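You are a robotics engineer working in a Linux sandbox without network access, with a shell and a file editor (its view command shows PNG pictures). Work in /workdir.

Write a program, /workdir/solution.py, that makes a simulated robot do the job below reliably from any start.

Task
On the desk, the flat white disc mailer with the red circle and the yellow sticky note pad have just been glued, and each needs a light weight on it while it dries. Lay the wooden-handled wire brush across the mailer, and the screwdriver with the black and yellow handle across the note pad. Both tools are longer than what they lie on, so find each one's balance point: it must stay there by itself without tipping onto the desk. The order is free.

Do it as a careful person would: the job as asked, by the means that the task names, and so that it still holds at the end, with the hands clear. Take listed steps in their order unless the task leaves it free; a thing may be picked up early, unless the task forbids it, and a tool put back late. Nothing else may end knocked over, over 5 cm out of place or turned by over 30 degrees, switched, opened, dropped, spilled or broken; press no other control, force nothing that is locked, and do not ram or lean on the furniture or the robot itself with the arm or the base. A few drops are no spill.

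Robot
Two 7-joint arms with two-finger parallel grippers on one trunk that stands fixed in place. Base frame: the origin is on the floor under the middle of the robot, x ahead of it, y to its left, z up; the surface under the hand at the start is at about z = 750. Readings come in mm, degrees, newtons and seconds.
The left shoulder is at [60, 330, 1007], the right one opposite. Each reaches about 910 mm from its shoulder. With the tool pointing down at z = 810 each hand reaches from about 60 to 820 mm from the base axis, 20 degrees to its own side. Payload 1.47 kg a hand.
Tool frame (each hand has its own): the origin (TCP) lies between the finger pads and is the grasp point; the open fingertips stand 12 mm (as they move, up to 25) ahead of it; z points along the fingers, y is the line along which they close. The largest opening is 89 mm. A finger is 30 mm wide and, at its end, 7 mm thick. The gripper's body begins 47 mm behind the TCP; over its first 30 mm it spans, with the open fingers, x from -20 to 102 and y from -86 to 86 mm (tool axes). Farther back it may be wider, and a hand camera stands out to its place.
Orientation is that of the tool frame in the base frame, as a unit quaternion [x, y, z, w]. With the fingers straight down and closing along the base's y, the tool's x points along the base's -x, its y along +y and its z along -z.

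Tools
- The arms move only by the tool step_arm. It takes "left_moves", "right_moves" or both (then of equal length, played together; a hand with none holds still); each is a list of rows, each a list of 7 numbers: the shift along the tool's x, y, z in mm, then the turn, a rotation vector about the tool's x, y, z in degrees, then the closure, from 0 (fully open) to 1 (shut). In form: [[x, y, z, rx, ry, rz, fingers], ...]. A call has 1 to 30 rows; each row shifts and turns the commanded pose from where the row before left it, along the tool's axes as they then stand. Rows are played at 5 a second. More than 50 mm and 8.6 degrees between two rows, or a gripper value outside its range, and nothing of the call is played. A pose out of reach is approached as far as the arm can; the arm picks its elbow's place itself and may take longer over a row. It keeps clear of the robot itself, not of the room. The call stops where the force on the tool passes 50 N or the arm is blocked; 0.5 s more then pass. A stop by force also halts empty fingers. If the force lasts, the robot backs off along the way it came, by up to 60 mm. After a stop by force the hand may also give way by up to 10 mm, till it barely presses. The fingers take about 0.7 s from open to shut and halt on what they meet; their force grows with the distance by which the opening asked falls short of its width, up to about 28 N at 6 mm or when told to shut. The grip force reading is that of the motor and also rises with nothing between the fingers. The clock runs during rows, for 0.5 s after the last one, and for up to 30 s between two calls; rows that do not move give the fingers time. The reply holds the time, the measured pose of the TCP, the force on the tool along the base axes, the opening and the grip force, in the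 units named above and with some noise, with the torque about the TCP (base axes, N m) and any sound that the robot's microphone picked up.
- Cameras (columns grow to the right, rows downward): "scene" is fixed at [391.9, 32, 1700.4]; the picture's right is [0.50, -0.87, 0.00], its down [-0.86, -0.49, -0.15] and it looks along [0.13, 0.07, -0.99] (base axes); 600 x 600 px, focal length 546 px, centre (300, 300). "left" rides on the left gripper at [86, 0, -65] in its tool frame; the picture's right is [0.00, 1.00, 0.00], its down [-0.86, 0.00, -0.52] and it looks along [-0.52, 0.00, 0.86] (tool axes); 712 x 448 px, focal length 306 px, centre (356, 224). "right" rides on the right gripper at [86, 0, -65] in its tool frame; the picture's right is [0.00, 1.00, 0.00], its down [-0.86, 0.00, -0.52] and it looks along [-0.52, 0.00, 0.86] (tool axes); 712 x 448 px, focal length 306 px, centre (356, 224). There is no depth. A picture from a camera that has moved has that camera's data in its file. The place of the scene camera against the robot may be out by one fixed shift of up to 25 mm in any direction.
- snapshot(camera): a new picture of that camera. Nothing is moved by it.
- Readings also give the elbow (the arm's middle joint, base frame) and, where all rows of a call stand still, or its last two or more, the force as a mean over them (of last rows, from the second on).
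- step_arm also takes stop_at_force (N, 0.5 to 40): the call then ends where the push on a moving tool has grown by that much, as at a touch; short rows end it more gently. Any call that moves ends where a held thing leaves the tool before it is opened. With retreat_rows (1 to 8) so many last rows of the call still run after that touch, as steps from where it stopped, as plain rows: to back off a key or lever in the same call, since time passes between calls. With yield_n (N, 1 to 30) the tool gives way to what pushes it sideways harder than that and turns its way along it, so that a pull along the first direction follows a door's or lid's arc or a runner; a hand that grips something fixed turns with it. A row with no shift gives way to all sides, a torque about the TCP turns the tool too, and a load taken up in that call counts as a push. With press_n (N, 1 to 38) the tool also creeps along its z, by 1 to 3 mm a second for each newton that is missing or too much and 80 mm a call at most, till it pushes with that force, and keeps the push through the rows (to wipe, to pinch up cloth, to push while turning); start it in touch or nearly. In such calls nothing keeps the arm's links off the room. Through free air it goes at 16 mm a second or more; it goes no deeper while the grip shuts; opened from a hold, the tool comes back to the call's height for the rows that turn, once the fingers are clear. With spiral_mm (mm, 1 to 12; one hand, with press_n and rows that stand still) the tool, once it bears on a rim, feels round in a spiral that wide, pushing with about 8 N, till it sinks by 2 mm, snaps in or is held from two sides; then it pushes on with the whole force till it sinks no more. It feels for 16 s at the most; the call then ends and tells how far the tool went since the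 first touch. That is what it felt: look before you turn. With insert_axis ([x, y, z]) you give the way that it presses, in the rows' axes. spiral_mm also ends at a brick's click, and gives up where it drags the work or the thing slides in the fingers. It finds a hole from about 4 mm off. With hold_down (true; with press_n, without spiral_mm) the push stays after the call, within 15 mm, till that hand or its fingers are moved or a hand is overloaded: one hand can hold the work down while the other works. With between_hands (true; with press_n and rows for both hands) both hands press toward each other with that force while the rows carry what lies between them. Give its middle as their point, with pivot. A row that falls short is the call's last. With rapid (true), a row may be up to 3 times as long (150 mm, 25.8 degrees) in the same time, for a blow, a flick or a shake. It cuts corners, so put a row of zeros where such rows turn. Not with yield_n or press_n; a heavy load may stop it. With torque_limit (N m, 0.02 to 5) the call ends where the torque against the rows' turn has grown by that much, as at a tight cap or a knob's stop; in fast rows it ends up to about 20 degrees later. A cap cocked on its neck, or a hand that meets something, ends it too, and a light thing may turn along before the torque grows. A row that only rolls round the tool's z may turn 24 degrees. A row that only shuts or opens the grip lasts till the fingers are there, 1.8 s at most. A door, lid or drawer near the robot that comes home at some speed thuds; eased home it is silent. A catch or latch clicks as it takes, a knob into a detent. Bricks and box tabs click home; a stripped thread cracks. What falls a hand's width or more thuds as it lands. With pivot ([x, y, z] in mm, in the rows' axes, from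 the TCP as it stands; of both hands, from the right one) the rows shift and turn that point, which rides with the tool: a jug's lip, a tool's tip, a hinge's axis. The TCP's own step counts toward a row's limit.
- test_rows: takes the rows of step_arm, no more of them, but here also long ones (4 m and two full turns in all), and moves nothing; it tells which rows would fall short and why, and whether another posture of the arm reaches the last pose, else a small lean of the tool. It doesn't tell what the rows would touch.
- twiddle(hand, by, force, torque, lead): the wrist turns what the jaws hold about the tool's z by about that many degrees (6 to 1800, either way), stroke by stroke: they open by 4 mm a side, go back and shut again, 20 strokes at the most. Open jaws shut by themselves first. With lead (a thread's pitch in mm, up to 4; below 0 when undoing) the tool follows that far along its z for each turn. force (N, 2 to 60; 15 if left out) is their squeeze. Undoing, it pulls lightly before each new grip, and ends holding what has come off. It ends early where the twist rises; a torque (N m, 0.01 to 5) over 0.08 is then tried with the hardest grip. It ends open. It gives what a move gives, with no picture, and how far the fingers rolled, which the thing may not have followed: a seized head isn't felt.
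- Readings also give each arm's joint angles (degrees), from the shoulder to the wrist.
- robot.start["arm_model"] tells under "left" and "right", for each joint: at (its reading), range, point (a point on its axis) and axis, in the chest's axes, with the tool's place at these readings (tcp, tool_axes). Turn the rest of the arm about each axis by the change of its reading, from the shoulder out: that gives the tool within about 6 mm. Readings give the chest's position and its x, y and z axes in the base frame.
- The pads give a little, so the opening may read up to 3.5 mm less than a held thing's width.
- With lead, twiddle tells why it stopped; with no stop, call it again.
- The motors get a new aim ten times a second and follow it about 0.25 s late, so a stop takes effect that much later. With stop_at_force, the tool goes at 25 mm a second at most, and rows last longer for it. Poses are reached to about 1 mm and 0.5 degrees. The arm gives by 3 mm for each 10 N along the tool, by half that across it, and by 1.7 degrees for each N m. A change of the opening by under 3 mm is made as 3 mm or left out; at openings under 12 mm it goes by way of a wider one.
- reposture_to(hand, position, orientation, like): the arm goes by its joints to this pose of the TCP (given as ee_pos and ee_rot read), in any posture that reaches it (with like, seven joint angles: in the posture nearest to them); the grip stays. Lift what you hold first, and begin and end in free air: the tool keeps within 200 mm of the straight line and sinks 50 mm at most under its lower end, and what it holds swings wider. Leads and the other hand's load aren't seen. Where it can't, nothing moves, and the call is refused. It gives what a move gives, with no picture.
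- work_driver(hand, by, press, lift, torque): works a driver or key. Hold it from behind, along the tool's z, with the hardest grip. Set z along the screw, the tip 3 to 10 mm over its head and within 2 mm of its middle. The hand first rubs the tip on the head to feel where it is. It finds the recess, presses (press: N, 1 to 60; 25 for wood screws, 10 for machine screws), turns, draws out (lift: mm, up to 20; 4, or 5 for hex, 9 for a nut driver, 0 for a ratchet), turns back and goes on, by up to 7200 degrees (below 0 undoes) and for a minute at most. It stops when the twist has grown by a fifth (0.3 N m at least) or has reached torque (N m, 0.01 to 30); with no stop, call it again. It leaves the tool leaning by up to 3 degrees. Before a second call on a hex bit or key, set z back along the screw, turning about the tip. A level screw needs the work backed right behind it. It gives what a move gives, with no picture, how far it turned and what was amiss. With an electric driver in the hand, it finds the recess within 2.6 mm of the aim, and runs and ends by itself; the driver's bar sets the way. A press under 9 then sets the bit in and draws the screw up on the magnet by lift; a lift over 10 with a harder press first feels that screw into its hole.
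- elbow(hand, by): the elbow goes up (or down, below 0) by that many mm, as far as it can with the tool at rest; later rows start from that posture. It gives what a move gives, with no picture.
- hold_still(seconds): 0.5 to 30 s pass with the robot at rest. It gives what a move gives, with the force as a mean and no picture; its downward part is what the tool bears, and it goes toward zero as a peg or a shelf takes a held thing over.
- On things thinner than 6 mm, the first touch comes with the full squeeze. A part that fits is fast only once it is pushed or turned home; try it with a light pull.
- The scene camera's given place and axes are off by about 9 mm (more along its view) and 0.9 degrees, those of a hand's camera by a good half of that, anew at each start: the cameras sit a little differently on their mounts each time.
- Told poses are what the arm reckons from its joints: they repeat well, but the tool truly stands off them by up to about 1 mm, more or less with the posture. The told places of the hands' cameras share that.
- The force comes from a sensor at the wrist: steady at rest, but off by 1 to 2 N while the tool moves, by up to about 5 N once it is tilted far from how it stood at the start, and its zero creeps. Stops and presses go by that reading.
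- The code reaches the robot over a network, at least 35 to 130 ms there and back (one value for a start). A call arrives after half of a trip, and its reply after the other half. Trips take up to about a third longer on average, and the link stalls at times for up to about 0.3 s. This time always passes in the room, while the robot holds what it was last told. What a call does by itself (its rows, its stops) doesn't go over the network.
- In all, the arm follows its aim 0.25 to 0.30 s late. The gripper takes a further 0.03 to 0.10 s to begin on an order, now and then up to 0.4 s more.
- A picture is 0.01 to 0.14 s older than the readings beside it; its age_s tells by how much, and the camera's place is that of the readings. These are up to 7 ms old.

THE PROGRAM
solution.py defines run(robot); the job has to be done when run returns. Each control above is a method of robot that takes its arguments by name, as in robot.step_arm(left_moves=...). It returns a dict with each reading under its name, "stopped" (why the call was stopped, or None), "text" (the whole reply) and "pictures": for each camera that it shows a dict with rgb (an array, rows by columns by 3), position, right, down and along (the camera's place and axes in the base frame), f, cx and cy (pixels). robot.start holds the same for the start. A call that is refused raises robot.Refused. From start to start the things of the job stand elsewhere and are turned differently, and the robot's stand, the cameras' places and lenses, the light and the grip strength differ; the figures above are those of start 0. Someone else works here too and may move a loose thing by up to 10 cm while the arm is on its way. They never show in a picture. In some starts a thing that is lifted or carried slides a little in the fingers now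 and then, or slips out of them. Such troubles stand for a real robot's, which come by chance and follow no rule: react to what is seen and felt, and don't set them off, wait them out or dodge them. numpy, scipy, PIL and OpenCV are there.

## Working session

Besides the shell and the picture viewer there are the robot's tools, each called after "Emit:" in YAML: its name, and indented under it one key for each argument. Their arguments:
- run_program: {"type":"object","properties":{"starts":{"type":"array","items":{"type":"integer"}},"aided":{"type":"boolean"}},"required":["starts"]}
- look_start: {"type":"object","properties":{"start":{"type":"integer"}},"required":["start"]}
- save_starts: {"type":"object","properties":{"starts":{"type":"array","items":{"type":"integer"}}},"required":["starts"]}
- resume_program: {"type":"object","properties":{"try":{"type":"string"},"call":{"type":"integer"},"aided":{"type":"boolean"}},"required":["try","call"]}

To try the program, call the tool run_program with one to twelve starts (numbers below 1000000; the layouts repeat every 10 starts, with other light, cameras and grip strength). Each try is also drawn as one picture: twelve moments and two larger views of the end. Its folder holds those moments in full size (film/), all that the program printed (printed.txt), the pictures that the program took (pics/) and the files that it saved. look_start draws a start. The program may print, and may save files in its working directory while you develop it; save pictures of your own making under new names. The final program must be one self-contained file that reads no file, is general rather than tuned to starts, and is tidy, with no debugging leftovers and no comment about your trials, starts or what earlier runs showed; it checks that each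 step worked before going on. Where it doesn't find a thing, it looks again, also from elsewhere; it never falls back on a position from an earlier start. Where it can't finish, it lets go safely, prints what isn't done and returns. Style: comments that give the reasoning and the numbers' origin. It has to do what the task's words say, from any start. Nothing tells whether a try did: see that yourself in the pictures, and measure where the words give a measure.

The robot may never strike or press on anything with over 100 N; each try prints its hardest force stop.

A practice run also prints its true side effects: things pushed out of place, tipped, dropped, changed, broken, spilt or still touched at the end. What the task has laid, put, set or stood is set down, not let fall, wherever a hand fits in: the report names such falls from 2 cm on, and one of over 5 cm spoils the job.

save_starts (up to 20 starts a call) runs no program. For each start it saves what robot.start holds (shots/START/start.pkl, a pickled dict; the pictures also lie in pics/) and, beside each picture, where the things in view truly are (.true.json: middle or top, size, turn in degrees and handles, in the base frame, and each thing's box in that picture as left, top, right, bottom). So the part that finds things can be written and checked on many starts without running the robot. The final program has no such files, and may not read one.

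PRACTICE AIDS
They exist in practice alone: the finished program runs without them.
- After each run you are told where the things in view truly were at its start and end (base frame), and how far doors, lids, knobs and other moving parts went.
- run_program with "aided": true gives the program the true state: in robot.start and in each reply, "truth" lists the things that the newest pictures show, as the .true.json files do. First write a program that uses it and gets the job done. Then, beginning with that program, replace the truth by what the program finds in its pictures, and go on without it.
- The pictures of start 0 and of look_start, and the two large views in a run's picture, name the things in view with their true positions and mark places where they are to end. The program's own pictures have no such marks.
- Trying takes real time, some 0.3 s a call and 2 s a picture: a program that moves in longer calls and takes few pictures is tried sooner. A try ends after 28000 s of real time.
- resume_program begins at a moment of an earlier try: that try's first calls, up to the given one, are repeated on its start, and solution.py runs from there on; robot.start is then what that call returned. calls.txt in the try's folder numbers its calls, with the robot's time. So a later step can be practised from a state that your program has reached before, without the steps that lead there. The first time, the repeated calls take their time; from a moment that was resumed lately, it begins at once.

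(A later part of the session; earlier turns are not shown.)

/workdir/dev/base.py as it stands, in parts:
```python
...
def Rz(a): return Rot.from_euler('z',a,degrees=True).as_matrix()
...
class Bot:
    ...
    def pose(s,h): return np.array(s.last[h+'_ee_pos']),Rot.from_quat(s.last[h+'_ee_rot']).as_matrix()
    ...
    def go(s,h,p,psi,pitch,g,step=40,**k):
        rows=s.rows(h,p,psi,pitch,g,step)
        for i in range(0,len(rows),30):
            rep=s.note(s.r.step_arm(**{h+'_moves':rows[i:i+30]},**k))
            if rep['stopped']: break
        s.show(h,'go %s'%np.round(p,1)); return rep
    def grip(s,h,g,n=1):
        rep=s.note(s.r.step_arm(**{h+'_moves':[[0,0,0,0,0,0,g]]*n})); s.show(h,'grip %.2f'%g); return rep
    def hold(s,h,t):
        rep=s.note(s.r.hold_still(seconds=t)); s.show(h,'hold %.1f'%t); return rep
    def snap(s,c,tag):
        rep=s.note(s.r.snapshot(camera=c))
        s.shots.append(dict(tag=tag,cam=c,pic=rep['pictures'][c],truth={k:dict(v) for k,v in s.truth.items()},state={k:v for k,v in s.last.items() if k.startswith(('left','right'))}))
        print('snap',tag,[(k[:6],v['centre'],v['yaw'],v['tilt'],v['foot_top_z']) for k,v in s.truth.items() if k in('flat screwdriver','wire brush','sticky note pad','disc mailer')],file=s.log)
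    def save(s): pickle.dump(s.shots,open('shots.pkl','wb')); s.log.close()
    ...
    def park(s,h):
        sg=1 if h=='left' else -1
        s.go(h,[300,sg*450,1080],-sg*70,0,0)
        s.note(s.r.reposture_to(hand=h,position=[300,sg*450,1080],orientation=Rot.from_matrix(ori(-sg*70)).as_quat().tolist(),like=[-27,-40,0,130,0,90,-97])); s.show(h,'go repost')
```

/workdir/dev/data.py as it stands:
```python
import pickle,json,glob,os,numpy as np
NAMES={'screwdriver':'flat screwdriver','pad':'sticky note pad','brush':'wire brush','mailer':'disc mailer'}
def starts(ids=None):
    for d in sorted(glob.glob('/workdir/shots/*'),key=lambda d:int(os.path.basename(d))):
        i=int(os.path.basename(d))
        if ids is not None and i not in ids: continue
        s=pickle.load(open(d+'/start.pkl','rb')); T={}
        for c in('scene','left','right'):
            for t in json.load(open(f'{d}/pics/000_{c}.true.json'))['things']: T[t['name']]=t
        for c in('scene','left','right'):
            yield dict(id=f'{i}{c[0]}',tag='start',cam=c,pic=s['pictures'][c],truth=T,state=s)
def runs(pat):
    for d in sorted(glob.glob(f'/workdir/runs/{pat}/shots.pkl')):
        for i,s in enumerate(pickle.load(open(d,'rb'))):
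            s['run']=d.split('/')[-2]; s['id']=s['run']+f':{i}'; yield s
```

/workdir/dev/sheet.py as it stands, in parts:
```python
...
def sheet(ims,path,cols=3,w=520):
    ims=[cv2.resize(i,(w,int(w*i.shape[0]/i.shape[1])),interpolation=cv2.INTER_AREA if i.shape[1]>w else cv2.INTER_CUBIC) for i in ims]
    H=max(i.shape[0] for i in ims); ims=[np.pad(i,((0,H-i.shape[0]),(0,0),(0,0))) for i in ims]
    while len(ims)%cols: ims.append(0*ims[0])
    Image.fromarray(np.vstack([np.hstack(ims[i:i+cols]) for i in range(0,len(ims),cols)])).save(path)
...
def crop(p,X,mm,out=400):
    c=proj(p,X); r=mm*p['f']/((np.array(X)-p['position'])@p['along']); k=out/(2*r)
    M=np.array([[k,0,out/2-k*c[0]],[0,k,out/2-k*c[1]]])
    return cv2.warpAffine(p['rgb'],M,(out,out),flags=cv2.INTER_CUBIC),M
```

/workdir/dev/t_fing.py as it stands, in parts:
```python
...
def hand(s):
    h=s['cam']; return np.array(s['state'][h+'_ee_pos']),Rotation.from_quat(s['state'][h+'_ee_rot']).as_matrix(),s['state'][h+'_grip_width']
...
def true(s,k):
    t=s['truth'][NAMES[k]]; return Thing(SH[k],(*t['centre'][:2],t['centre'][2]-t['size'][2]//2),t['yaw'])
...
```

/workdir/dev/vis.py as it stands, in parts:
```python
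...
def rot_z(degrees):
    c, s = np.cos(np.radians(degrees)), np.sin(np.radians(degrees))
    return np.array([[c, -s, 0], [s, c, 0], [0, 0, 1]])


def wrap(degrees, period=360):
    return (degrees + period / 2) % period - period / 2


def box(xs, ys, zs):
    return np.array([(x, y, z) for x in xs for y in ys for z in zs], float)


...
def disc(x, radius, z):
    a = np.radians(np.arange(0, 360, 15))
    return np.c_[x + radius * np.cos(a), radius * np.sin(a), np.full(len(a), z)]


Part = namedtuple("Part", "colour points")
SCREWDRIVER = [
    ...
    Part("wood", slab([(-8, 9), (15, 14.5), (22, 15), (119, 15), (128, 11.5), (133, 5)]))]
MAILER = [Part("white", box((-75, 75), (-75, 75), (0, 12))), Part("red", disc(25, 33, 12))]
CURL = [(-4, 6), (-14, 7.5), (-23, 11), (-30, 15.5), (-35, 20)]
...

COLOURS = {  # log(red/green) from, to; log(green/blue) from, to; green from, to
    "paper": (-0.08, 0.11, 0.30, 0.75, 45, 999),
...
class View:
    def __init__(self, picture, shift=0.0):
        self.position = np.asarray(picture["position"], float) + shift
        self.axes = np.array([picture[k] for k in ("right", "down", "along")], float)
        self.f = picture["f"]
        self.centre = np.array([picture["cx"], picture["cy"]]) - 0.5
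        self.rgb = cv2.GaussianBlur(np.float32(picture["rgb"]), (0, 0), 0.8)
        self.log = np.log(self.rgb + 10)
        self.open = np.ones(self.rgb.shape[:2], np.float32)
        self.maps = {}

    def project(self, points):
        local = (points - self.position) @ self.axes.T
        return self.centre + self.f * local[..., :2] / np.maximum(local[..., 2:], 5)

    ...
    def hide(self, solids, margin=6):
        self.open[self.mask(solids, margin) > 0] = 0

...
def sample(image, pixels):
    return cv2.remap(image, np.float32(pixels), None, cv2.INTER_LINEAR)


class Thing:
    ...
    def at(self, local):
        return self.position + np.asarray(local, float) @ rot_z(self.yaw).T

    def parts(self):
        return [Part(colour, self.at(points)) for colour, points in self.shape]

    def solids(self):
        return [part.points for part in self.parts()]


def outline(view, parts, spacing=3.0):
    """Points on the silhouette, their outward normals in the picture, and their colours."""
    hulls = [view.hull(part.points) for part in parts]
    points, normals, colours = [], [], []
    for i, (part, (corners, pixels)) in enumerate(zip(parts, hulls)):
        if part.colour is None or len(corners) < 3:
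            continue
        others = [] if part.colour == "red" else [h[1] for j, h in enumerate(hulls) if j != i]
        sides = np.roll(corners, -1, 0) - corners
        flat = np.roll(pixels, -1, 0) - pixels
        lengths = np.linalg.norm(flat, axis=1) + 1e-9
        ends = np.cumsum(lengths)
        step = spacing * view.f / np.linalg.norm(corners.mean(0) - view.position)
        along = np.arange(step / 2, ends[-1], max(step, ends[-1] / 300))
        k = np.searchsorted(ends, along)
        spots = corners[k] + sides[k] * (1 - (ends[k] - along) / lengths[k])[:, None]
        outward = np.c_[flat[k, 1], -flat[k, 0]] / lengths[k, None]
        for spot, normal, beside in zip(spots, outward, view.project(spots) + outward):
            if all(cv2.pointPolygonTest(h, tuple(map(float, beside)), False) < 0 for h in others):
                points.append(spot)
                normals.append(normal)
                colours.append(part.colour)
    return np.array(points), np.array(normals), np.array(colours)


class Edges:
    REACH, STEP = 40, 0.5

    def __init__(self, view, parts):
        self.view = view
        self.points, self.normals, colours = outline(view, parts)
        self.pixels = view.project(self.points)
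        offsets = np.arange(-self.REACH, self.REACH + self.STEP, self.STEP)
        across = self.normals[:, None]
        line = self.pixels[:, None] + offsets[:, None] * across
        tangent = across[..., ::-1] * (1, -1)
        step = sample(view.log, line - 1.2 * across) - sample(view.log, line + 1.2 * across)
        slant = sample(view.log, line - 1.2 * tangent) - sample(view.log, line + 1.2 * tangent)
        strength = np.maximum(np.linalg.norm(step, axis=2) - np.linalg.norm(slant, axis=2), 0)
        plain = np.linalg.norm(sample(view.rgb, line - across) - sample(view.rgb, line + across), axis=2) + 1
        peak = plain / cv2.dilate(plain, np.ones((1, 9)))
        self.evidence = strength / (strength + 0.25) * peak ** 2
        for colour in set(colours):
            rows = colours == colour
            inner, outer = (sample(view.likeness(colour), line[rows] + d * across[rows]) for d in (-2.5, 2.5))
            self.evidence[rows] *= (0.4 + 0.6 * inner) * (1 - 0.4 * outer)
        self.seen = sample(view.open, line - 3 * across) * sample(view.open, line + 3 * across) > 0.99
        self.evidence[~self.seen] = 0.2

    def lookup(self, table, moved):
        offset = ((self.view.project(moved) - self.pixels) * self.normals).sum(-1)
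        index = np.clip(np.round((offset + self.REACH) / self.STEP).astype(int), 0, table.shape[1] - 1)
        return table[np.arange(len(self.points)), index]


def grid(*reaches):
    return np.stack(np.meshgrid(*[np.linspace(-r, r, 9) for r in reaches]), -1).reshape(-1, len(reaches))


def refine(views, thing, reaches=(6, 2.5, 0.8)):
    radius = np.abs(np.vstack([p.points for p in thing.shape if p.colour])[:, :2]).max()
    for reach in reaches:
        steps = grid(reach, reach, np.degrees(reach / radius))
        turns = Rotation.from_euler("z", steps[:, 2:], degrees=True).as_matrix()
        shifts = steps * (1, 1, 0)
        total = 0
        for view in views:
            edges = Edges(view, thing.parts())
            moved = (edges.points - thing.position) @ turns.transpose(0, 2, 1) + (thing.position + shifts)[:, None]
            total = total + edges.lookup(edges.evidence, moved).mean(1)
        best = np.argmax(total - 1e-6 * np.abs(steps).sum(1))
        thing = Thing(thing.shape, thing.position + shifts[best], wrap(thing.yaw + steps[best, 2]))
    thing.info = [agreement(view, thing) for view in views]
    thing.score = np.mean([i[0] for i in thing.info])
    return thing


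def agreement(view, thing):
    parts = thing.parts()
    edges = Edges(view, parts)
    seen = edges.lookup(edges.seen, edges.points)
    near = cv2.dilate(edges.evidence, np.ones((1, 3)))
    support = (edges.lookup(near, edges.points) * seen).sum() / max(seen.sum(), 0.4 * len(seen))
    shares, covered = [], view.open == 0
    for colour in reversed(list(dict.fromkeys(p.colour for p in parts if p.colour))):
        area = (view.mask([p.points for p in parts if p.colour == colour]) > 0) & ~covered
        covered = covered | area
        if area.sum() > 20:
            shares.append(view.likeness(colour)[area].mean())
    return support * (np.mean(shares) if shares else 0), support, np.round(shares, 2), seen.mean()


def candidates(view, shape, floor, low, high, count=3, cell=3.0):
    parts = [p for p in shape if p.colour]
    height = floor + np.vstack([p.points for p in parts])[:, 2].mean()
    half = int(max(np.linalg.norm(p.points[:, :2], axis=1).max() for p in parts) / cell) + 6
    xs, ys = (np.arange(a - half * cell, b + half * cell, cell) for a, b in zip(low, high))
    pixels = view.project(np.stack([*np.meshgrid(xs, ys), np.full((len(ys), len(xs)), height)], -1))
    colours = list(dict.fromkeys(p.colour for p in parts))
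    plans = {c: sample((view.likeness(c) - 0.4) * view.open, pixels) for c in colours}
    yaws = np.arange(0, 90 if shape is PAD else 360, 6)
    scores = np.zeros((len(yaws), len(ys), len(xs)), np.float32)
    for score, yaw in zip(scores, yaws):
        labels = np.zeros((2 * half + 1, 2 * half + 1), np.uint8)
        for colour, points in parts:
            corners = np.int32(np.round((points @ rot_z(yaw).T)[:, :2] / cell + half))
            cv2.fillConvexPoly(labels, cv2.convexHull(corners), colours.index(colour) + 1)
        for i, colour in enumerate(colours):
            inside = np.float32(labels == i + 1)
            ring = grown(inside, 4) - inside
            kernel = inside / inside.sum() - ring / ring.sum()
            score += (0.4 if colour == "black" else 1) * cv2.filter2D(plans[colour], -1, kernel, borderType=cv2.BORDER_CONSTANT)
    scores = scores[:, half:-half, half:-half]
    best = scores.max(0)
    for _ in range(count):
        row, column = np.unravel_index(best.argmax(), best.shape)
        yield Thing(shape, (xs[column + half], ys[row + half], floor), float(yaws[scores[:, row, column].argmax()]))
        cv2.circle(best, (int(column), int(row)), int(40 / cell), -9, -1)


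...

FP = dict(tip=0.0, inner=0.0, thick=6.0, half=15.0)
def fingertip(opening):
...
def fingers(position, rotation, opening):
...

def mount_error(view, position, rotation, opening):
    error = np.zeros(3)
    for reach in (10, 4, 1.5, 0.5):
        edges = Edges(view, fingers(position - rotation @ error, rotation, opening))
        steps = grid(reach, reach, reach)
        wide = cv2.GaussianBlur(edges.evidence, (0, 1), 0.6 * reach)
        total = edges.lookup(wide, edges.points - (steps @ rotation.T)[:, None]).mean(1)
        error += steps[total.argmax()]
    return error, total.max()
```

View /tmp/a.png

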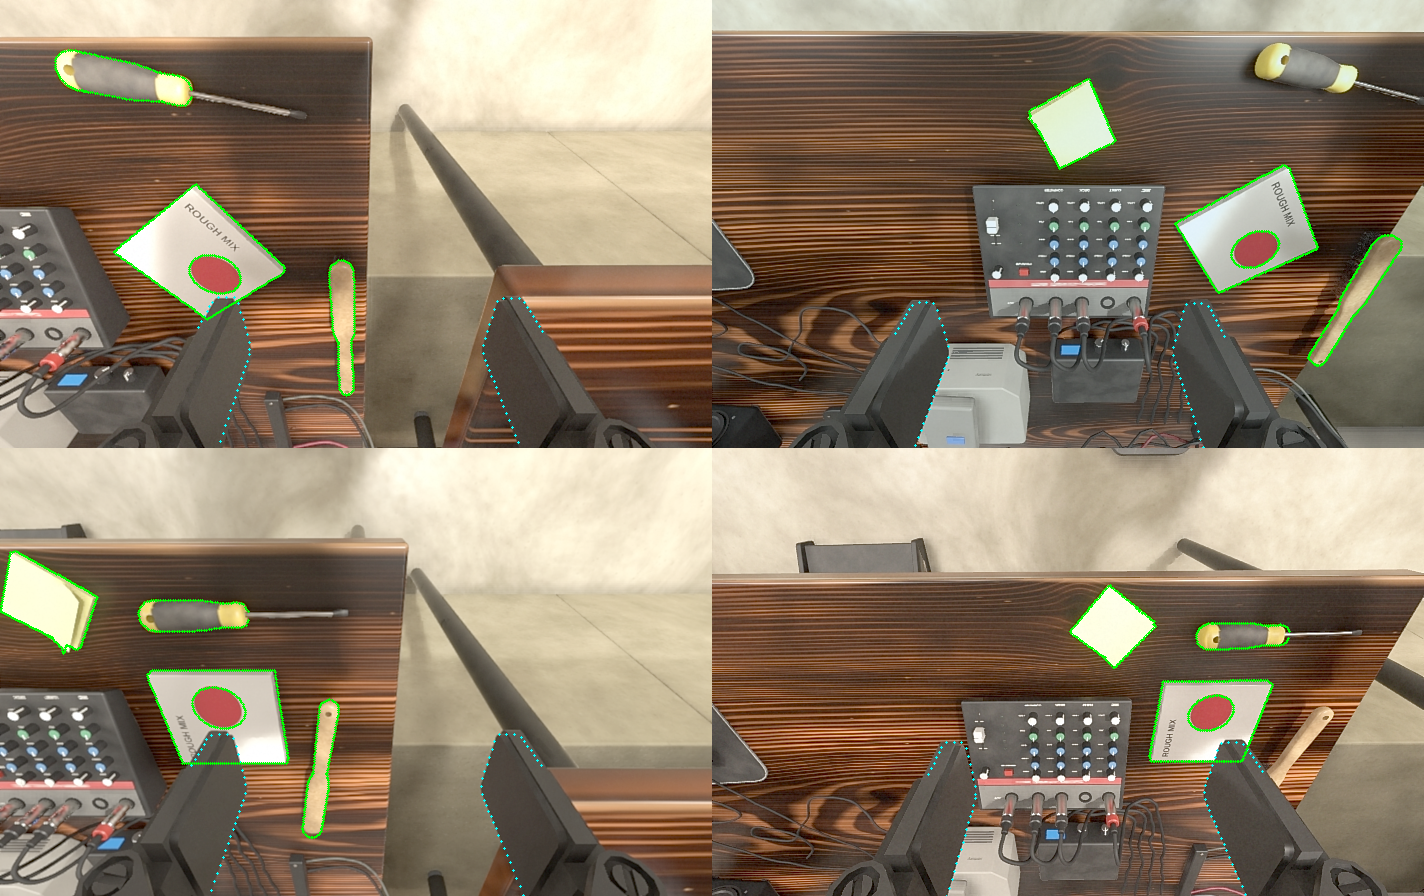

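```bash
cd /workdir; python3 - <<'EOF'
s=open('dev/vis.py').read()
s=s.replace('Part = namedtuple("Part", "colour points")','Part = namedtuple("Part", "colour points layer", defaults=[0])')
a=s.index('MAILER = ['); b=s.index('COLOURS = {')
s=s[:a]+'''def make_mailer(x=25, r=33):
    return [Part("white", box((-75, 75), (-75, 75), (0, 12))), Part("white", box((-75, 75), (-75, 75), (12,)), 1), Part("red", disc(x, r, 12), 2)]
MAILER = make_mailer()
CURL = [(38, 6), (-4, 6), (-14, 7.5), (-23, 11), (-30, 15.5), (-35, 20)]
def make_pad(CURL):
    return [Part("paper", box((-38, 38), (-38, 38), (0, 6)))] + [
    Part("paper", np.array([(x, y, z) for x in (-38, 38) for y, z in pair], float), 1)
    for pair in zip(CURL, CURL[1:])]
PAD = make_pad(CURL)

'''+s[b:]
s=s.replace('''        self.maps = {}
''','''        self.maps = {}
        self.light = cv2.blur(cv2.dilate(self.rgb.max(2), np.ones((11, 11))), (5, 5)) + 25
''')
s=s.replace("[Part(colour, self.at(points)) for colour, points in self.shape]","[part._replace(points=self.at(part.points)) for part in self.shape]")
s=s.replace('''others = [] if part.colour == "red" else [h[1] for j, h in enumerate(hulls) if j != i]''','''others = [h[1] for j, h in enumerate(hulls) if j != i and parts[j].layer >= part.layer]''')
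s=s.replace("for colour, points in parts:\n            corners","for colour, points, _ in parts:\n            corners")
a=s.index('class Edges'); b=s.index('def grid')
s=s[:a]+'''def evidence(view, points, normals, colours, span=1.5):
    pixels = view.project(points)
    inner, outer = pixels - span * normals, pixels + span * normals
    along = span * normals[:, ::-1] * (1, -1)
    step = np.abs(sample(view.rgb, inner) - sample(view.rgb, outer)).mean(-1)
    slant = np.abs(sample(view.rgb, pixels - along) - sample(view.rgb, pixels + along)).mean(-1)
    strength = np.maximum(step - slant / 2, 0) / (sample(view.light, pixels) + 1)
    strength /= strength + 0.15
    inner, outer = inner - normals, outer + normals
    for colour in set(colours):
        own, likeness = colours == colour, view.likeness(colour)
        strength[:, own] *= (0.4 + 0.6 * sample(likeness, inner[:, own])) * (1 - 0.3 * sample(likeness, outer[:, own]))
    seen = sample(view.open, inner) * sample(view.open, outer) > 0.99
    return strength * seen, seen


'''+s[b:]
s=s.replace('''            edges = Edges(view, thing.parts())
            moved = (edges.points - thing.position) @ turns.transpose(0, 2, 1) + (thing.position + shifts)[:, None]
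            total = total + edges.lookup(edges.evidence, moved).mean(1)
''','''            points, normals, colours = outline(view, thing.parts())
            moved = (points - thing.position) @ turns.transpose(0, 2, 1) + (thing.position + shifts)[:, None]
            span = max(1.2, 0.3 * reach * view.f / np.linalg.norm(thing.position - view.position))
            strength, seen = evidence(view, moved, normals, colours, span)
            total = total + np.where(seen, strength, 0.25).mean(1)
''')
s=s.replace('''    edges = Edges(view, parts)
    seen = edges.lookup(edges.seen, edges.points)
    near = cv2.dilate(edges.evidence, np.ones((1, 3)))
    support = (edges.lookup(near, edges.points) * seen).sum() / max(seen.sum(), 0.4 * len(seen))
''','''    points, normals, colours = outline(view, parts)
    strength, seen = evidence(view, points[None], normals, colours, max(1.5, view.f / np.linalg.norm(thing.position - view.position)))
    support = strength.sum() / max(seen.sum(), 0.4 * seen.size)
''')
a=s.index('def mount_error')
s=s[:a]+'''def mount_error(view, position, rotation, opening):
    error = np.zeros(3)
    for reach, span in ((13, 8), (6, 4), (3, 2), (1.5, 1.2), (0.6, 1.2)):
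        points, normals, _ = outline(view, fingers(position - rotation @ error, rotation, opening), 1.0)
        steps = grid(reach, reach, reach)
        pixels = view.project(points - (steps @ rotation.T)[:, None])
        step = sample(view.rgb, pixels + span * normals) - sample(view.rgb, pixels - span * normals)
        total = np.tanh(3 * step.mean(-1) / (sample(view.light, pixels) + 1)).mean(1)
        error += steps[total.argmax()]
    return error, total.max()
'''
open('dev/vis.py','w').write(s)
EOF
cat > dev/fit1.py <<'EOF'
from t_fing import *
import vis
S=[s for s in runs('00[34]*') if s['tag']=='park']; V=[View(s['pic']) for s in S]
for k,vals in (('thick',(5,6,6.5,7,8)),('half',(14,15,16,17)),('inner',(-3,-1.5,0,1.5,3))):
    r=[]
    for x in vals:
        FP[k]=x; r.append(np.mean([mount_error(v,*hand(s))[1] for s,v in zip(S,V)]))
    FP[k]=vals[np.argmax(r)]; print(k,vals,np.round(r,3))
EOF
cd dev; python3 fit1.py; python3 t_fing.py
```

```text
thick (5, 6, 6.5, 7, 8) [0.423 0.44  0.496 0.52  0.479]
half (14, 15, 16, 17) [0.405 0.52  0.436 0.393]
inner (-3, -1.5, 0, 1.5, 3) [0.401 0.475 0.52  0.441 0.422]
003_start3:0 left [-4.8 -1.1  4.7] 0.43
003_start3:1 right [12.9  6.6 -2.4] 0.36
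003_start7:0 left [-2.5 -3.8 -0.1] 0.52
003_start7:1 right [  2.2 -10.   -0.9] 0.37
003_start8:0 left [-2.1  2.1  1.1] 0.49
003_start8:1 right [-0.4  4.9 -3.8] 0.46
[-0.22 -0.48 -2.21  0.25] [6.81 3.76 7.57 0.08]
screwdriver 25 [-0.66 -4.22 -0.12  0.44] [6.25 6.93 1.02 0.05]
pad 25 [ 0.65 -1.2  -0.02  0.62] [4.66 5.85 0.55 0.09]
brush 27 [-0.61 -0.74 -0.13  0.55] [7.4  5.62 0.74 0.09]
mailer 33 [-0.84 -0.83 -0.02  0.59] [5.21 5.54 0.43 0.05]
```

```bash
cd /workdir; python3 - <<'EOF'
s=open('dev/vis.py').read()
s=s.replace("thick=6.0","thick=7.0")
a=s.index('def mount_error')
s=s[:a]+'''def mount_error(view, position, rotation, opening):
    axes = Rotation.from_euler("y", -45, degrees=True).as_matrix().T
    fits = []
    for guess in ((x, y, 0) for x in (-8, 0, 8) for y in (-8, 0, 8)):
        error = guess @ axes
        for reach, span in ((4, 3), (1.5, 1.5), (0.5, 1.2)):
            points, normals, _ = outline(view, fingers(position - rotation @ error, rotation, opening), 1.5)
            steps = grid(reach, reach, 3 * reach) @ axes
            pixels = view.project(points - (steps @ rotation.T)[:, None])
            step = sample(view.rgb, pixels + span * normals) - sample(view.rgb, pixels - span * normals)
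            total = np.tanh(5 * np.abs(step).mean(-1) / (sample(view.light, pixels) + 1)).mean(1)
            error = error + steps[total.argmax()]
        fits.append((error, total.max()))
    return max(fits, key=lambda fit: fit[1])
'''
open('dev/vis.py','w').write(s)
EOF
cat > dev/fit2.py <<'EOF'
from t_fing import *
import vis
A=list(runs('00[34]*')); C={(s['run'][-1],s['cam']):mount_error(View(s['pic']),*hand(s))[0] for s in A if s['tag']=='park'}
def view(s):
    p,R,w=hand(s); v=View(s['pic'],R@C[s['run'][-1],s['cam']]); v.hide([f.points for f in fingers(p,R,w)]); return v
for k,tags in (('screwdriver',('look f','near f','at fla')),('brush',('look w','near w','at wir')),('pad',('pad','padsid'))):
    for s in A:
        if s['tag'][:6] in tags:
            t=true(s,k); f=refine([view(s)],t); print(k[:3],s['id'][-4:],s['tag'][:4],((f.position-t.position)@rot_z(t.yaw))[:2].round(1),round(wrap(f.yaw-t.yaw),1),round(f.score,2),end=' | ')
    print()
S=[s for s in A if s['tag'][:6] in('look w','near w','look f')]; V=[view(s) for s in S]
for x,r in ((25,33),(24,33),(26,33),(27,33),(25,32),(25,34)): 
    print(x,r,np.mean([refine([v],Thing(make_mailer(x,r),true(s,'mailer').position,true(s,'mailer').yaw)).info[0][1] for s,v in zip(S,V)]).round(3),end='; ')
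ims=[]
for s in A:
    if s['tag'][:6] in('padsid',) or s['id'] in('003_start7:4','003_start7:14','003_start8:14'):
        from sheet import crop
        v=view(s); t=true(s,'pad'); v.hide(true(s,'screwdriver').solids()); f=refine([v],t); p=dict(s['pic']); p['position']=v.position
        im,M=crop(p,t.position,60,460); im=(255*(im/255)**.7).astype(np.uint8)
        for u in v.project(outline(v,f.parts())[0]): cv2.circle(im,tuple(np.int32(M@[*u,1]).tolist()),1,(255,0,255),-1)
        ims.append(im)
sheet(ims,'/tmp/a.png',3,460)
EOF
cd dev; python3 t_fing.py; python3 fit2.py
```

```text
003_start3:0 left [-4.6 -1.2  4.9] 0.67
003_start3:1 right [1.  1.6 5.2] 0.52
003_start7:0 left [-2.  -3.8 -0.4] 0.75
003_start7:1 right [ 2.9 -9.9 -1.3] 0.63
003_start8:0 left [-1.2  2.1  0.9] 0.74
003_start8:1 right [-0.4  4.8 -3.6] 0.69
[-2.02 -0.88 -0.63  0.5 ] [5.39 5.23 6.15 0.08]
screwdriver 27 [ 1.5  -2.12 -0.04  0.43] [6.07 6.53 1.07 0.05]
pad 26 [ 2.8  -1.68  0.04  0.62] [4.97 6.22 0.67 0.1 ]
brush 25 [-0.98  0.79 -0.12  0.58] [5.47 3.69 0.73 0.07]
mailer 36 [ 1.77 -0.67  0.03  0.59] [6.32 5.42 0.5  0.05]
scr t3:3 look [-3.9  0.1] -0.2 0.52 | scr t3:4 near [-5.   0.5] 0.3 0.41 | scr t3:5 at f [-3.5  0.1] -0.5 0.34 | scr t7:3 look [-6.6  0.6] -0.0 0.54 | scr t7:4 near [-6.6  0.7] 0.0 0.44 | scr t7:5 at f [-5.4  0.4] -0.2 0.33 | scr t8:3 look [-0.7  1.6] -1.1 0.49 | scr t8:4 near [-0.7  1.6] -1.0 0.42 | scr t8:5 at f [-0.9  1.4] -0.4 0.29 | 
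bru 3:15 look [-4.9 -0.6] -0.2 0.56 | bru 3:16 near [-4.2  0.6] 0.4 0.45 | bru 3:17 at w [0.7 0.1] -0.4 0.32 | bru 7:15 look [-4.3  0.6] 0.1 0.53 | bru 7:16 near [-5.2  1.3] 0.2 0.52 | bru 7:17 at w [-0.8  0.8] -0.2 0.35 | bru 8:15 look [-2.  -1.9] 0.3 0.47 | bru 8:16 near [-2.4 -1.5] 0.2 0.43 | bru 8:17 at w [ 1.7 -1.9] -0.2 0.32 | 
pad t7:1 pad [-2.9  2.9] -0.6 0.68 | pad t7:2 pads [-2.6  3.2] -0.0 0.61 | pad t7:3 pads [-2.7  3. ] -0.6 0.66 | pad t7:4 pads [-2.1  2.4] 0.0 0.73 | 
25 33 0.558; 24 33 0.551; 26 33 0.557; 27 33 0.554; 25 32 0.568; 25 34 0.542; 
```

View /tmp/a.png

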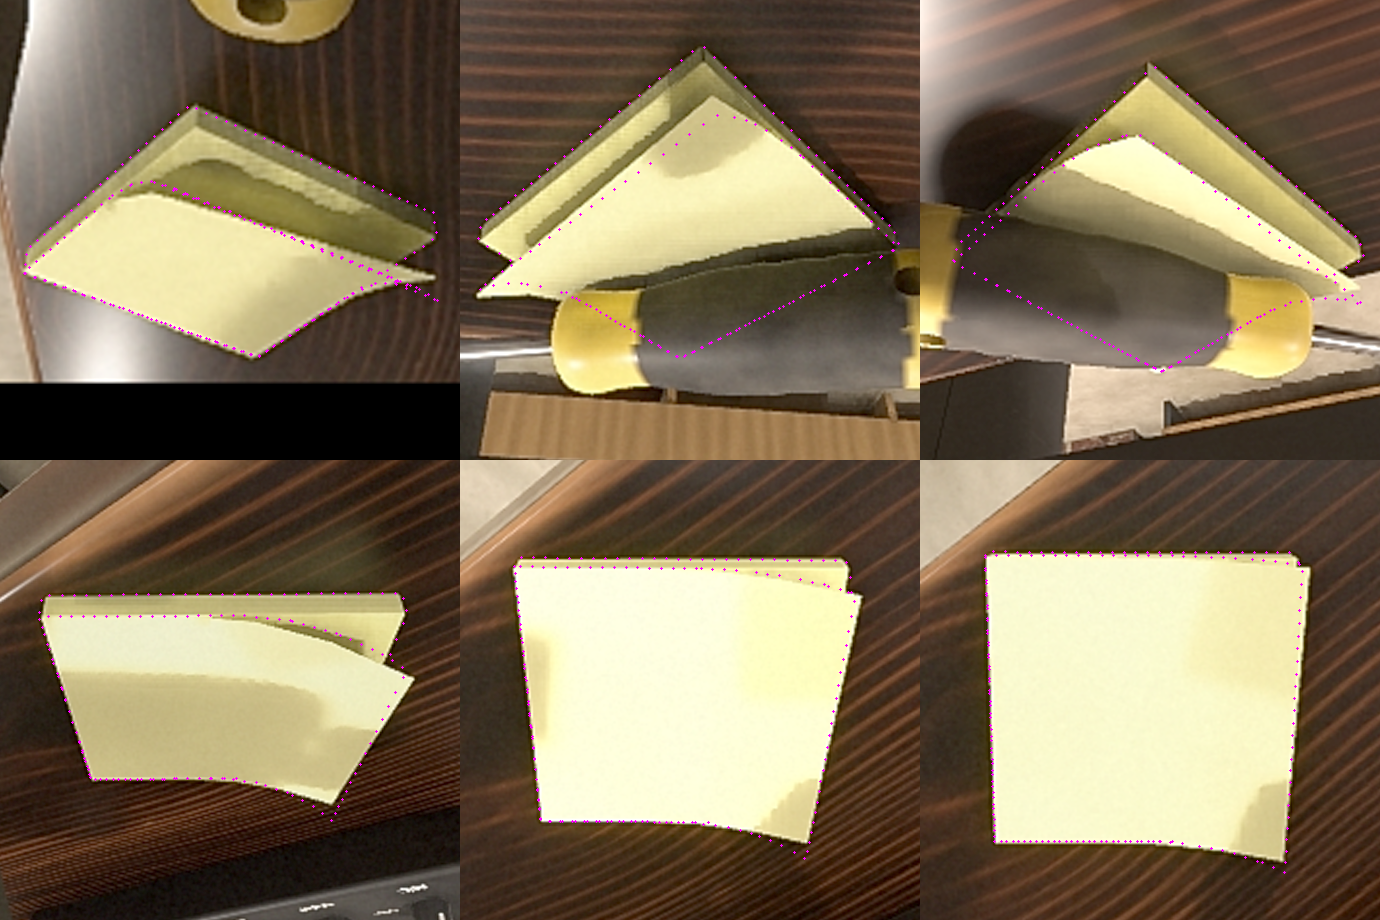

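```bash
cd /workdir/dev
cat > fit3.py <<'EOF'
from t_fing import *
from scipy.optimize import minimize
from PIL import Image
A=list(runs('00[34]*')); C={(s['run'][-1],s['cam']):mount_error(View(s['pic']),*hand(s))[0] for s in A if s['tag']=='park'}
def view(s):
    p,R,w=hand(s); v=View(s['pic'],R@C[s['run'][-1],s['cam']]); v.hide([f.points for f in fingers(p,R,w)]); v.hide(true(s,'screwdriver').solids()); return v
S=[s for s in A if s['tag'][:6] in('padsid',) or s['id'] in('003_start7:4','003_start7:14','003_start8:14')]; V=[view(s) for s in S]
F=[refine([v],true(s,'pad')) for s,v in zip(S,V)]
def curl(y0,ye,h): return [(38,6)]+[(y0+(ye-y0)*t,6+h*t*t) for t in(0,.33,.66,1)]
R=[]
for y0 in(2,-2,-6):
  for ye in(-35,-36,-37,-38):
    for h in(10,11,12,13):
        P=make_pad(curl(y0,ye,h)); R.append((np.mean([refine([v],Thing(P,f.position,f.yaw),(1.5,)).score for f,v in zip(F,V)]).round(3),y0,ye,h))
print(sorted(R)[-5:])
s=[s for s in starts([7]) if s['cam']=='right'][0]; p,Rr,w=hand(s); v=View(s['pic'],Rr@C['7','right']); k=np.array(s['truth']['audio mixer mic level knob']['centre'])
s2=[s for s in starts([2]) if s['cam']=='scene'][0]; v2=View(s2['pic']); k2=np.array(s2['truth']['audio mixer mic level knob']['centre'])
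ims=[]
for v,k in((v,k),(v2,k2)):
    gy,gx=np.meshgrid(np.arange(80,-250,-.5),np.arange(260,-60,-.5))
    im=sample(v.rgb,v.project(np.stack([gx+k[0],gy+k[1],781+.112*gx],-1))); im=(255*(im/255)**.6).astype(np.uint8)
    for x in range(-40,260,20):
        for y in range(-240,80,20): cv2.circle(im,((80-y)*2,(260-x)*2),3 if x==y==0 else 1,(0,255,0),-1)
    ims.append(im)
Image.fromarray(np.hstack(ims)).save('/tmp/a.png')
print([ (t['name'],{a:b for a,b in t.items() if a!='name'}) for t in A[-30]['truth'].values() if t['name']=='mixer lead'])
EOF
python3 fit3.py
```

```text
[(np.float64(0.566), -2, -36, 13), (np.float64(0.566), 2, -36, 11), (np.float64(0.567), -2, -36, 11), (np.float64(0.567), 2, -36, 12), (np.float64(0.569), -2, -36, 12)]
[]
```

View /tmp/a.png

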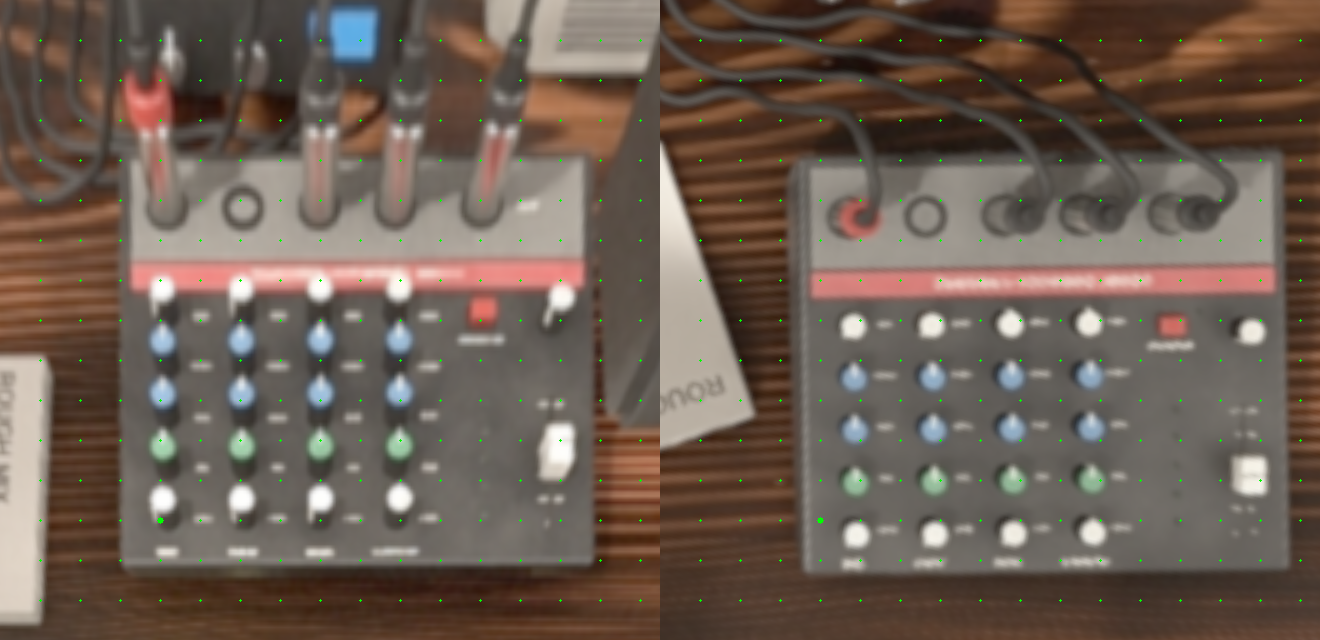

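```bash
cd /workdir
cat dev/base.py > solution.py; cat >> solution.py <<'EOF'
def run(robot):
    b=Bot(robot)
    try: job(b)
    finally: b.save()
def job(b):
    T=b.truth; h='right'
    def out(*a): print('##',*a,file=b.log)
    p,R=b.pose('left'); b.go('left',[p[0],p[1],1080],200,0,0); b.park('left'); b.snap('left','park')
    p,R=b.pose(h); b.go(h,[p[0],p[1],1080],160,0,0); b.park(h); b.snap(h,'park'); b.snap('scene','x')
    b.go(h,[450,0,950],90,0,0)
    sg=-38; ps=90
    for s0,y0,tau in ((-18,13,0),(-18,13,20),(-18,14,35),(-18,14,-20),(-15,16,50),(-15,16,65),(-15,16,90),(-18,16,-35)):
        t=dict(T['flat screwdriver']); u=Rz(t['yaw'])[:,0]; g=np.array(t['handles'][0])+(60+sg)*u; zg=g[2]+14
        if zg<760: break
        ps=t['yaw'] if abs(wrap(t['yaw']-ps))<90 else t['yaw']+180; flip=ps-t['yaw']
        b.go(h,[g[0],g[1],840],ps,0,.5); b.go(h,[g[0],g[1],zg],ps,0,.5,stop_at_force=5)
        b.grip(h,1); r1=b.go(h,[g[0],g[1],812],ps,0,1,step=8); b.snap(h,'held'); th=T['flat screwdriver']['tilt']
        m=dict(T['sticky note pad']); c=np.array(m['centre'],float); U=Rz(m['yaw'])
        yaw=m['yaw']+180+tau; ps=yaw+flip; q=c+y0*U[:,1]+(sg-s0)*Rz(yaw)[:,0]
        b.go(h,[q[0],q[1],812],ps,0,1,step=20); b.snap(h,'over')
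        r=b.go(h,[q[0],q[1],781],ps,0,1,step=1.1,stop_at_force=4)
        b.grip(h,.55); b.go(h,[q[0],q[1],830],ps,0,.55,step=10); b.go(h,[q[0],q[1],900],ps,20,0); b.hold(h,2); b.snap(h,'placed')
        t=T['flat screwdriver']; m=T['sticky note pad']
        out('placed',s0,y0,tau,'w',r1[h+'_grip_width'],'held tilt',th,'z',r[h+'_ee_pos'][2],r[h+'_wrist_force'],'->',np.round(Rz(m['yaw']).T@(np.subtract(t['centre'],m['centre'])+s0*Rz(t['yaw'])[:,0]),1),t['handles'][0][2],wrap(t['yaw']-m['yaw']-180),'tilt',t['tilt'],t['foot_top_z'])
        ps=60
    b.go(h,[400,-100,1050],0,0,0); b.park(h); h='left'; b.go(h,[400,100,1050],0,0,0); b.go(h,[640,130,900],0,0,0); b.snap(h,'x')
    for sg,s0 in ((30,40),(-25,80),(-25,86),(-25,92),(-25,98),(-25,104)):
        t=dict(T['wire brush']); u=Rz(t['yaw'])[:,0]; g=np.array(t['handles'][0])+(76+sg)*u; zg=g[2]+9; ps=t['yaw']; pit=10 if sg>0 else 0
        if t['tilt']>5: break
        b.go(h,[g[0],g[1],850],ps,pit,.4); b.go(h,[g[0],g[1],zg],ps,pit,.4,stop_at_force=5)
        b.grip(h,1); r1=b.go(h,[g[0],g[1],822],ps,pit,1,step=8); b.snap(h,'held'); th=T['wire brush']['tilt']
        m=dict(T['disc mailer']); c=np.array(m['centre'],float); ps=m['yaw']-90; q=c+(sg-s0)*Rz(ps)[:,0]
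        b.go(h,[q[0],q[1],822],ps,pit,1,step=20); b.snap(h,'over')
        r=b.go(h,[q[0],q[1],799],ps,pit,1,step=1.1,stop_at_force=4)
        b.grip(h,.55); b.go(h,[q[0],q[1],850],ps,pit,.55,step=10); b.go(h,[q[0],q[1],900],ps,20,0); b.hold(h,2); b.snap(h,'placed')
        t=T['wire brush']
        out('brush',sg,s0,'w',r1[h+'_grip_width'],'held tilt',th,'z',r[h+'_ee_pos'][2],r[h+'_wrist_force'],'->',np.round(Rz(ps).T@np.subtract(t['centre'],m['centre']),1),t['tilt'],t['foot_top_z'])
EOF
```

```text
(no output)
```

Emit:
run_program:
  starts: [10]
  aided: true

```text
start 10: the program ran to its end; ended at 337 s after 198 calls; force stops 0; side effects: none; picture: runs/005_start10/film.png
truly, at the start (base frame, mm): flat screwdriver middle [469.0, 165.0, 765.0], turned 92.0 degrees; sticky note pad middle [448.0, -13.0, 753.0], turned -44.0 degrees; wire brush middle [742.0, 184.0, 770.0], turned -10.0 degrees; disc mailer middle [712.0, 30.0, 756.0], turned 116.0 degrees; remote control power key middle [714.0, 423.0, 976.0], slid to -0.0 (shut 0.0, open 3.0); remote control input key middle [751.0, 416.0, 976.0], slid to -0.0 (shut 0.0, open 3.0); remote control louder key middle [785.0, 410.0, 976.0], slid to -0.0 (shut 0.0, open 3.0); remote control middle [785.0, 410.0, 963.0], turned 80.0 degrees; remote control quieter key middle [819.0, 404.0, 976.0], slid to -0.0 (shut 0.0, open 3.0); audio mixer mic level knob middle [583.0, -130.0, 788.0], turned to 0.0 degrees (shut 0.0, open 270.0); audio mixer guest level knob middle [583.0, -168.0, 788.0], turned to 0.0 degrees (shut 0.0, open 270.0); audio mixer deck level knob middle [583.0, -206.0, 788.0], turned to 0.0 degrees (shut 0.0, open 270.0); audio mixer mic pan knob middle [608.0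, -130.0, 791.0], turned to 135.0 degrees (shut 0.0, open 270.0); audio mixer guest pan knob middle [608.0, -168.0, 791.0], turned to 135.0 degrees (shut 0.0, open 270.0); audio mixer computer level knob middle [583.0, -244.0, 788.0], turned to 135.0 degrees (shut 0.0, open 270.0); audio mixer deck pan knob middle [608.0, -206.0, 791.0], turned to 135.0 degrees (shut 0.0, open 270.0)
truly, at the end (base frame, mm): flat screwdriver middle [453.0, 15.0, 770.0], turned 102.0 degrees; sticky note pad middle [445.0, -15.0, 753.0], turned -46.0 degrees; wire brush middle [619.0, -15.0, 782.0], turned 26.0 degrees; disc mailer middle [712.0, 30.0, 756.0], turned 116.0 degrees; audio mixer mic pan knob middle [608.0, -130.0, 791.0], turned to 135.0 degrees (shut 0.0, open 270.0); audio mixer mic bass knob middle [633.0, -130.0, 794.0], turned to 135.0 degrees (shut 0.0, open 270.0); audio mixer mic level knob middle [583.0, -130.0, 788.0], turned to 0.0 degrees (shut 0.0, open 270.0); audio mixer mic treble knob middle [659.0, -130.0, 797.0], turned to 135.0 degrees (shut 0.0, open 270.0); audio mixer mic gain knob middle [684.0, -130.0, 800.0], turned to 0.0 degrees (shut 0.0, open 270.0); audio mixer guest pan knob middle [608.0, -168.0, 791.0], turned to 135.0 degrees (shut 0.0, open 270.0); audio mixer guest bass knob middle [633.0, -168.0, 794.0], turned to 135.0 degrees (shut 0.0, open 270.0); audio mixer guest level knob middle [583.0, -168.0, 788.0], turned to 0.0 degrees (shut 0.0, open 270.0); audio mixer guest treble knob middle [659.0, -168.0, 797.0], turned to 135.0 degrees (shut 0.0, open 270.0); mixer mic plug middle [734.0, -130.0, 832.0], turned -90.0 degrees; audio mixer guest gain knob middle [684.0, -168.0, 800.0], turned to 0.0 degrees (shut 0.0, open 270.0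); audio mixer deck pan knob middle [608.0, -206.0, 791.0], turned to 135.0 degrees (shut 0.0, open 270.0)
truly, parts that move: remote control power key slides from 0 (shut) to 3 (open) mm: -0 at the start, -0 to -0 on the way, -0 at the end; remote control input key slides from 0 (shut) to 3 (open) mm: -0 at the start, -0 to -0 on the way, -0 at the end; remote control louder key slides from 0 (shut) to 3 (open) mm: -0 at the start, -0 to -0 on the way, -0 at the end; remote control quieter key slides from 0 (shut) to 3 (open) mm: -0 at the start, -0 to -0 on the way, -0 at the end; audio mixer mic level knob turns from 0 (shut) to 270 (open) degrees: 0 at the start, 0 to 0 on the way, 0 at the end; audio mixer guest level knob turns from 0 (shut) to 270 (open) degrees: 0 at the start, 0 to 0 on the way, 0 at the end; audio mixer deck level knob turns from 0 (shut) to 270 (open) degrees: 0 at the start, 0 to 0 on the way, 0 at the end; audio mixer mic pan knob turns from 0 (shut) to 270 (open) degrees: 135 at the start, 135 to 135 on the way, 135 at the end
```

```bash
cd /workdir; grep -E '^##' runs/005_start10/log.txt; grep -E 'stopped' runs/005_start10/log.txt | grep -v 'force on the tool changed' | cut -c1-250
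```

```text
## placed -18 13 0 w 32.3 held tilt 2 z 785.4 [-0.1, -0.1, 0.1] -> [-0.9 11.3 18. ] 771.0 1.0 tilt 0 [756.0, 787.0]
## placed -18 13 20 w 32.8 held tilt 0 z 785.8 [0.0, 0.3, 0.1] -> [ 0.  12.1 18. ] 771.0 20.0 tilt 0 [756.0, 787.0]
## placed -18 14 35 w 32.8 held tilt 1 z 784.7 [0.1, 0.1, -0.1] -> [ 0.1 13.6 18. ] 771.0 34.0 tilt 0 [756.0, 787.0]
## placed -18 14 -20 w 32.8 held tilt 0 z 786.1 [0.2, 0.0, 0.4] -> [-1.6 15.3 18. ] 771.0 -18.0 tilt 0 [756.0, 787.0]
## placed -15 16 50 w 32.8 held tilt 0 z 786.1 [0.1, 0.3, 0.3] -> [-0.9 16.1 18. ] 771.0 49.0 tilt 1 [755.0, 788.0]
## placed -15 16 65 w 32.3 held tilt 2 z 784.2 [-1.6, -1.3, 5.6] -> [-1.3 16.9 20. ] 769.0 64.0 tilt 6 [750.0, 796.0]
## placed -15 16 90 w 32.1 held tilt 6 z 781.4 [0.6, -0.1, 1.3] -> [ 1.  15.7 21. ] 768.0 89.0 tilt 6 [748.0, 801.0]
## placed -18 16 -35 w 32.8 held tilt 6 z 791.8 [0.1, 0.1, -0.2] -> [-0.2 17.5 17. ] 775.0 -33.0 tilt 7 [744.0, 797.0]
## brush 30 40 w 30.0 held tilt 1 z 806.3 [0.1, -0.2, -0.1] -> [-40.2  -0.4  26. ] 0 [762.0, 802.0]
## brush -25 80 w 21.6 held tilt 0 z 804.4 [-0.1, -0.6, 0.0] -> [-79.2  -0.3  26. ] 0 [762.0, 802.0]
## brush -25 86 w 21.6 held tilt 0 z 804.0 [0.3, -0.3, 0.0] -> [-85.4   0.5  26. ] 0 [762.0, 802.0]
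## brush -25 92 w 21.1 held tilt 1 z 804.2 [0.7, -0.8, 0.2] -> [-91.2  -0.   26. ] 0 [762.0, 802.0]
## brush -25 98 w 21.1 held tilt 1 z 803.6 [0.2, -0.5, 0.0] -> [-97.   -0.5  26. ] 0 [762.0, 802.0]
## brush -25 104 w 21.1 held tilt 0 z 804.3 [0.0, -0.3, 0.5] -> [-103.3    0.3   26. ] 0 [762.0, 802.0]
```

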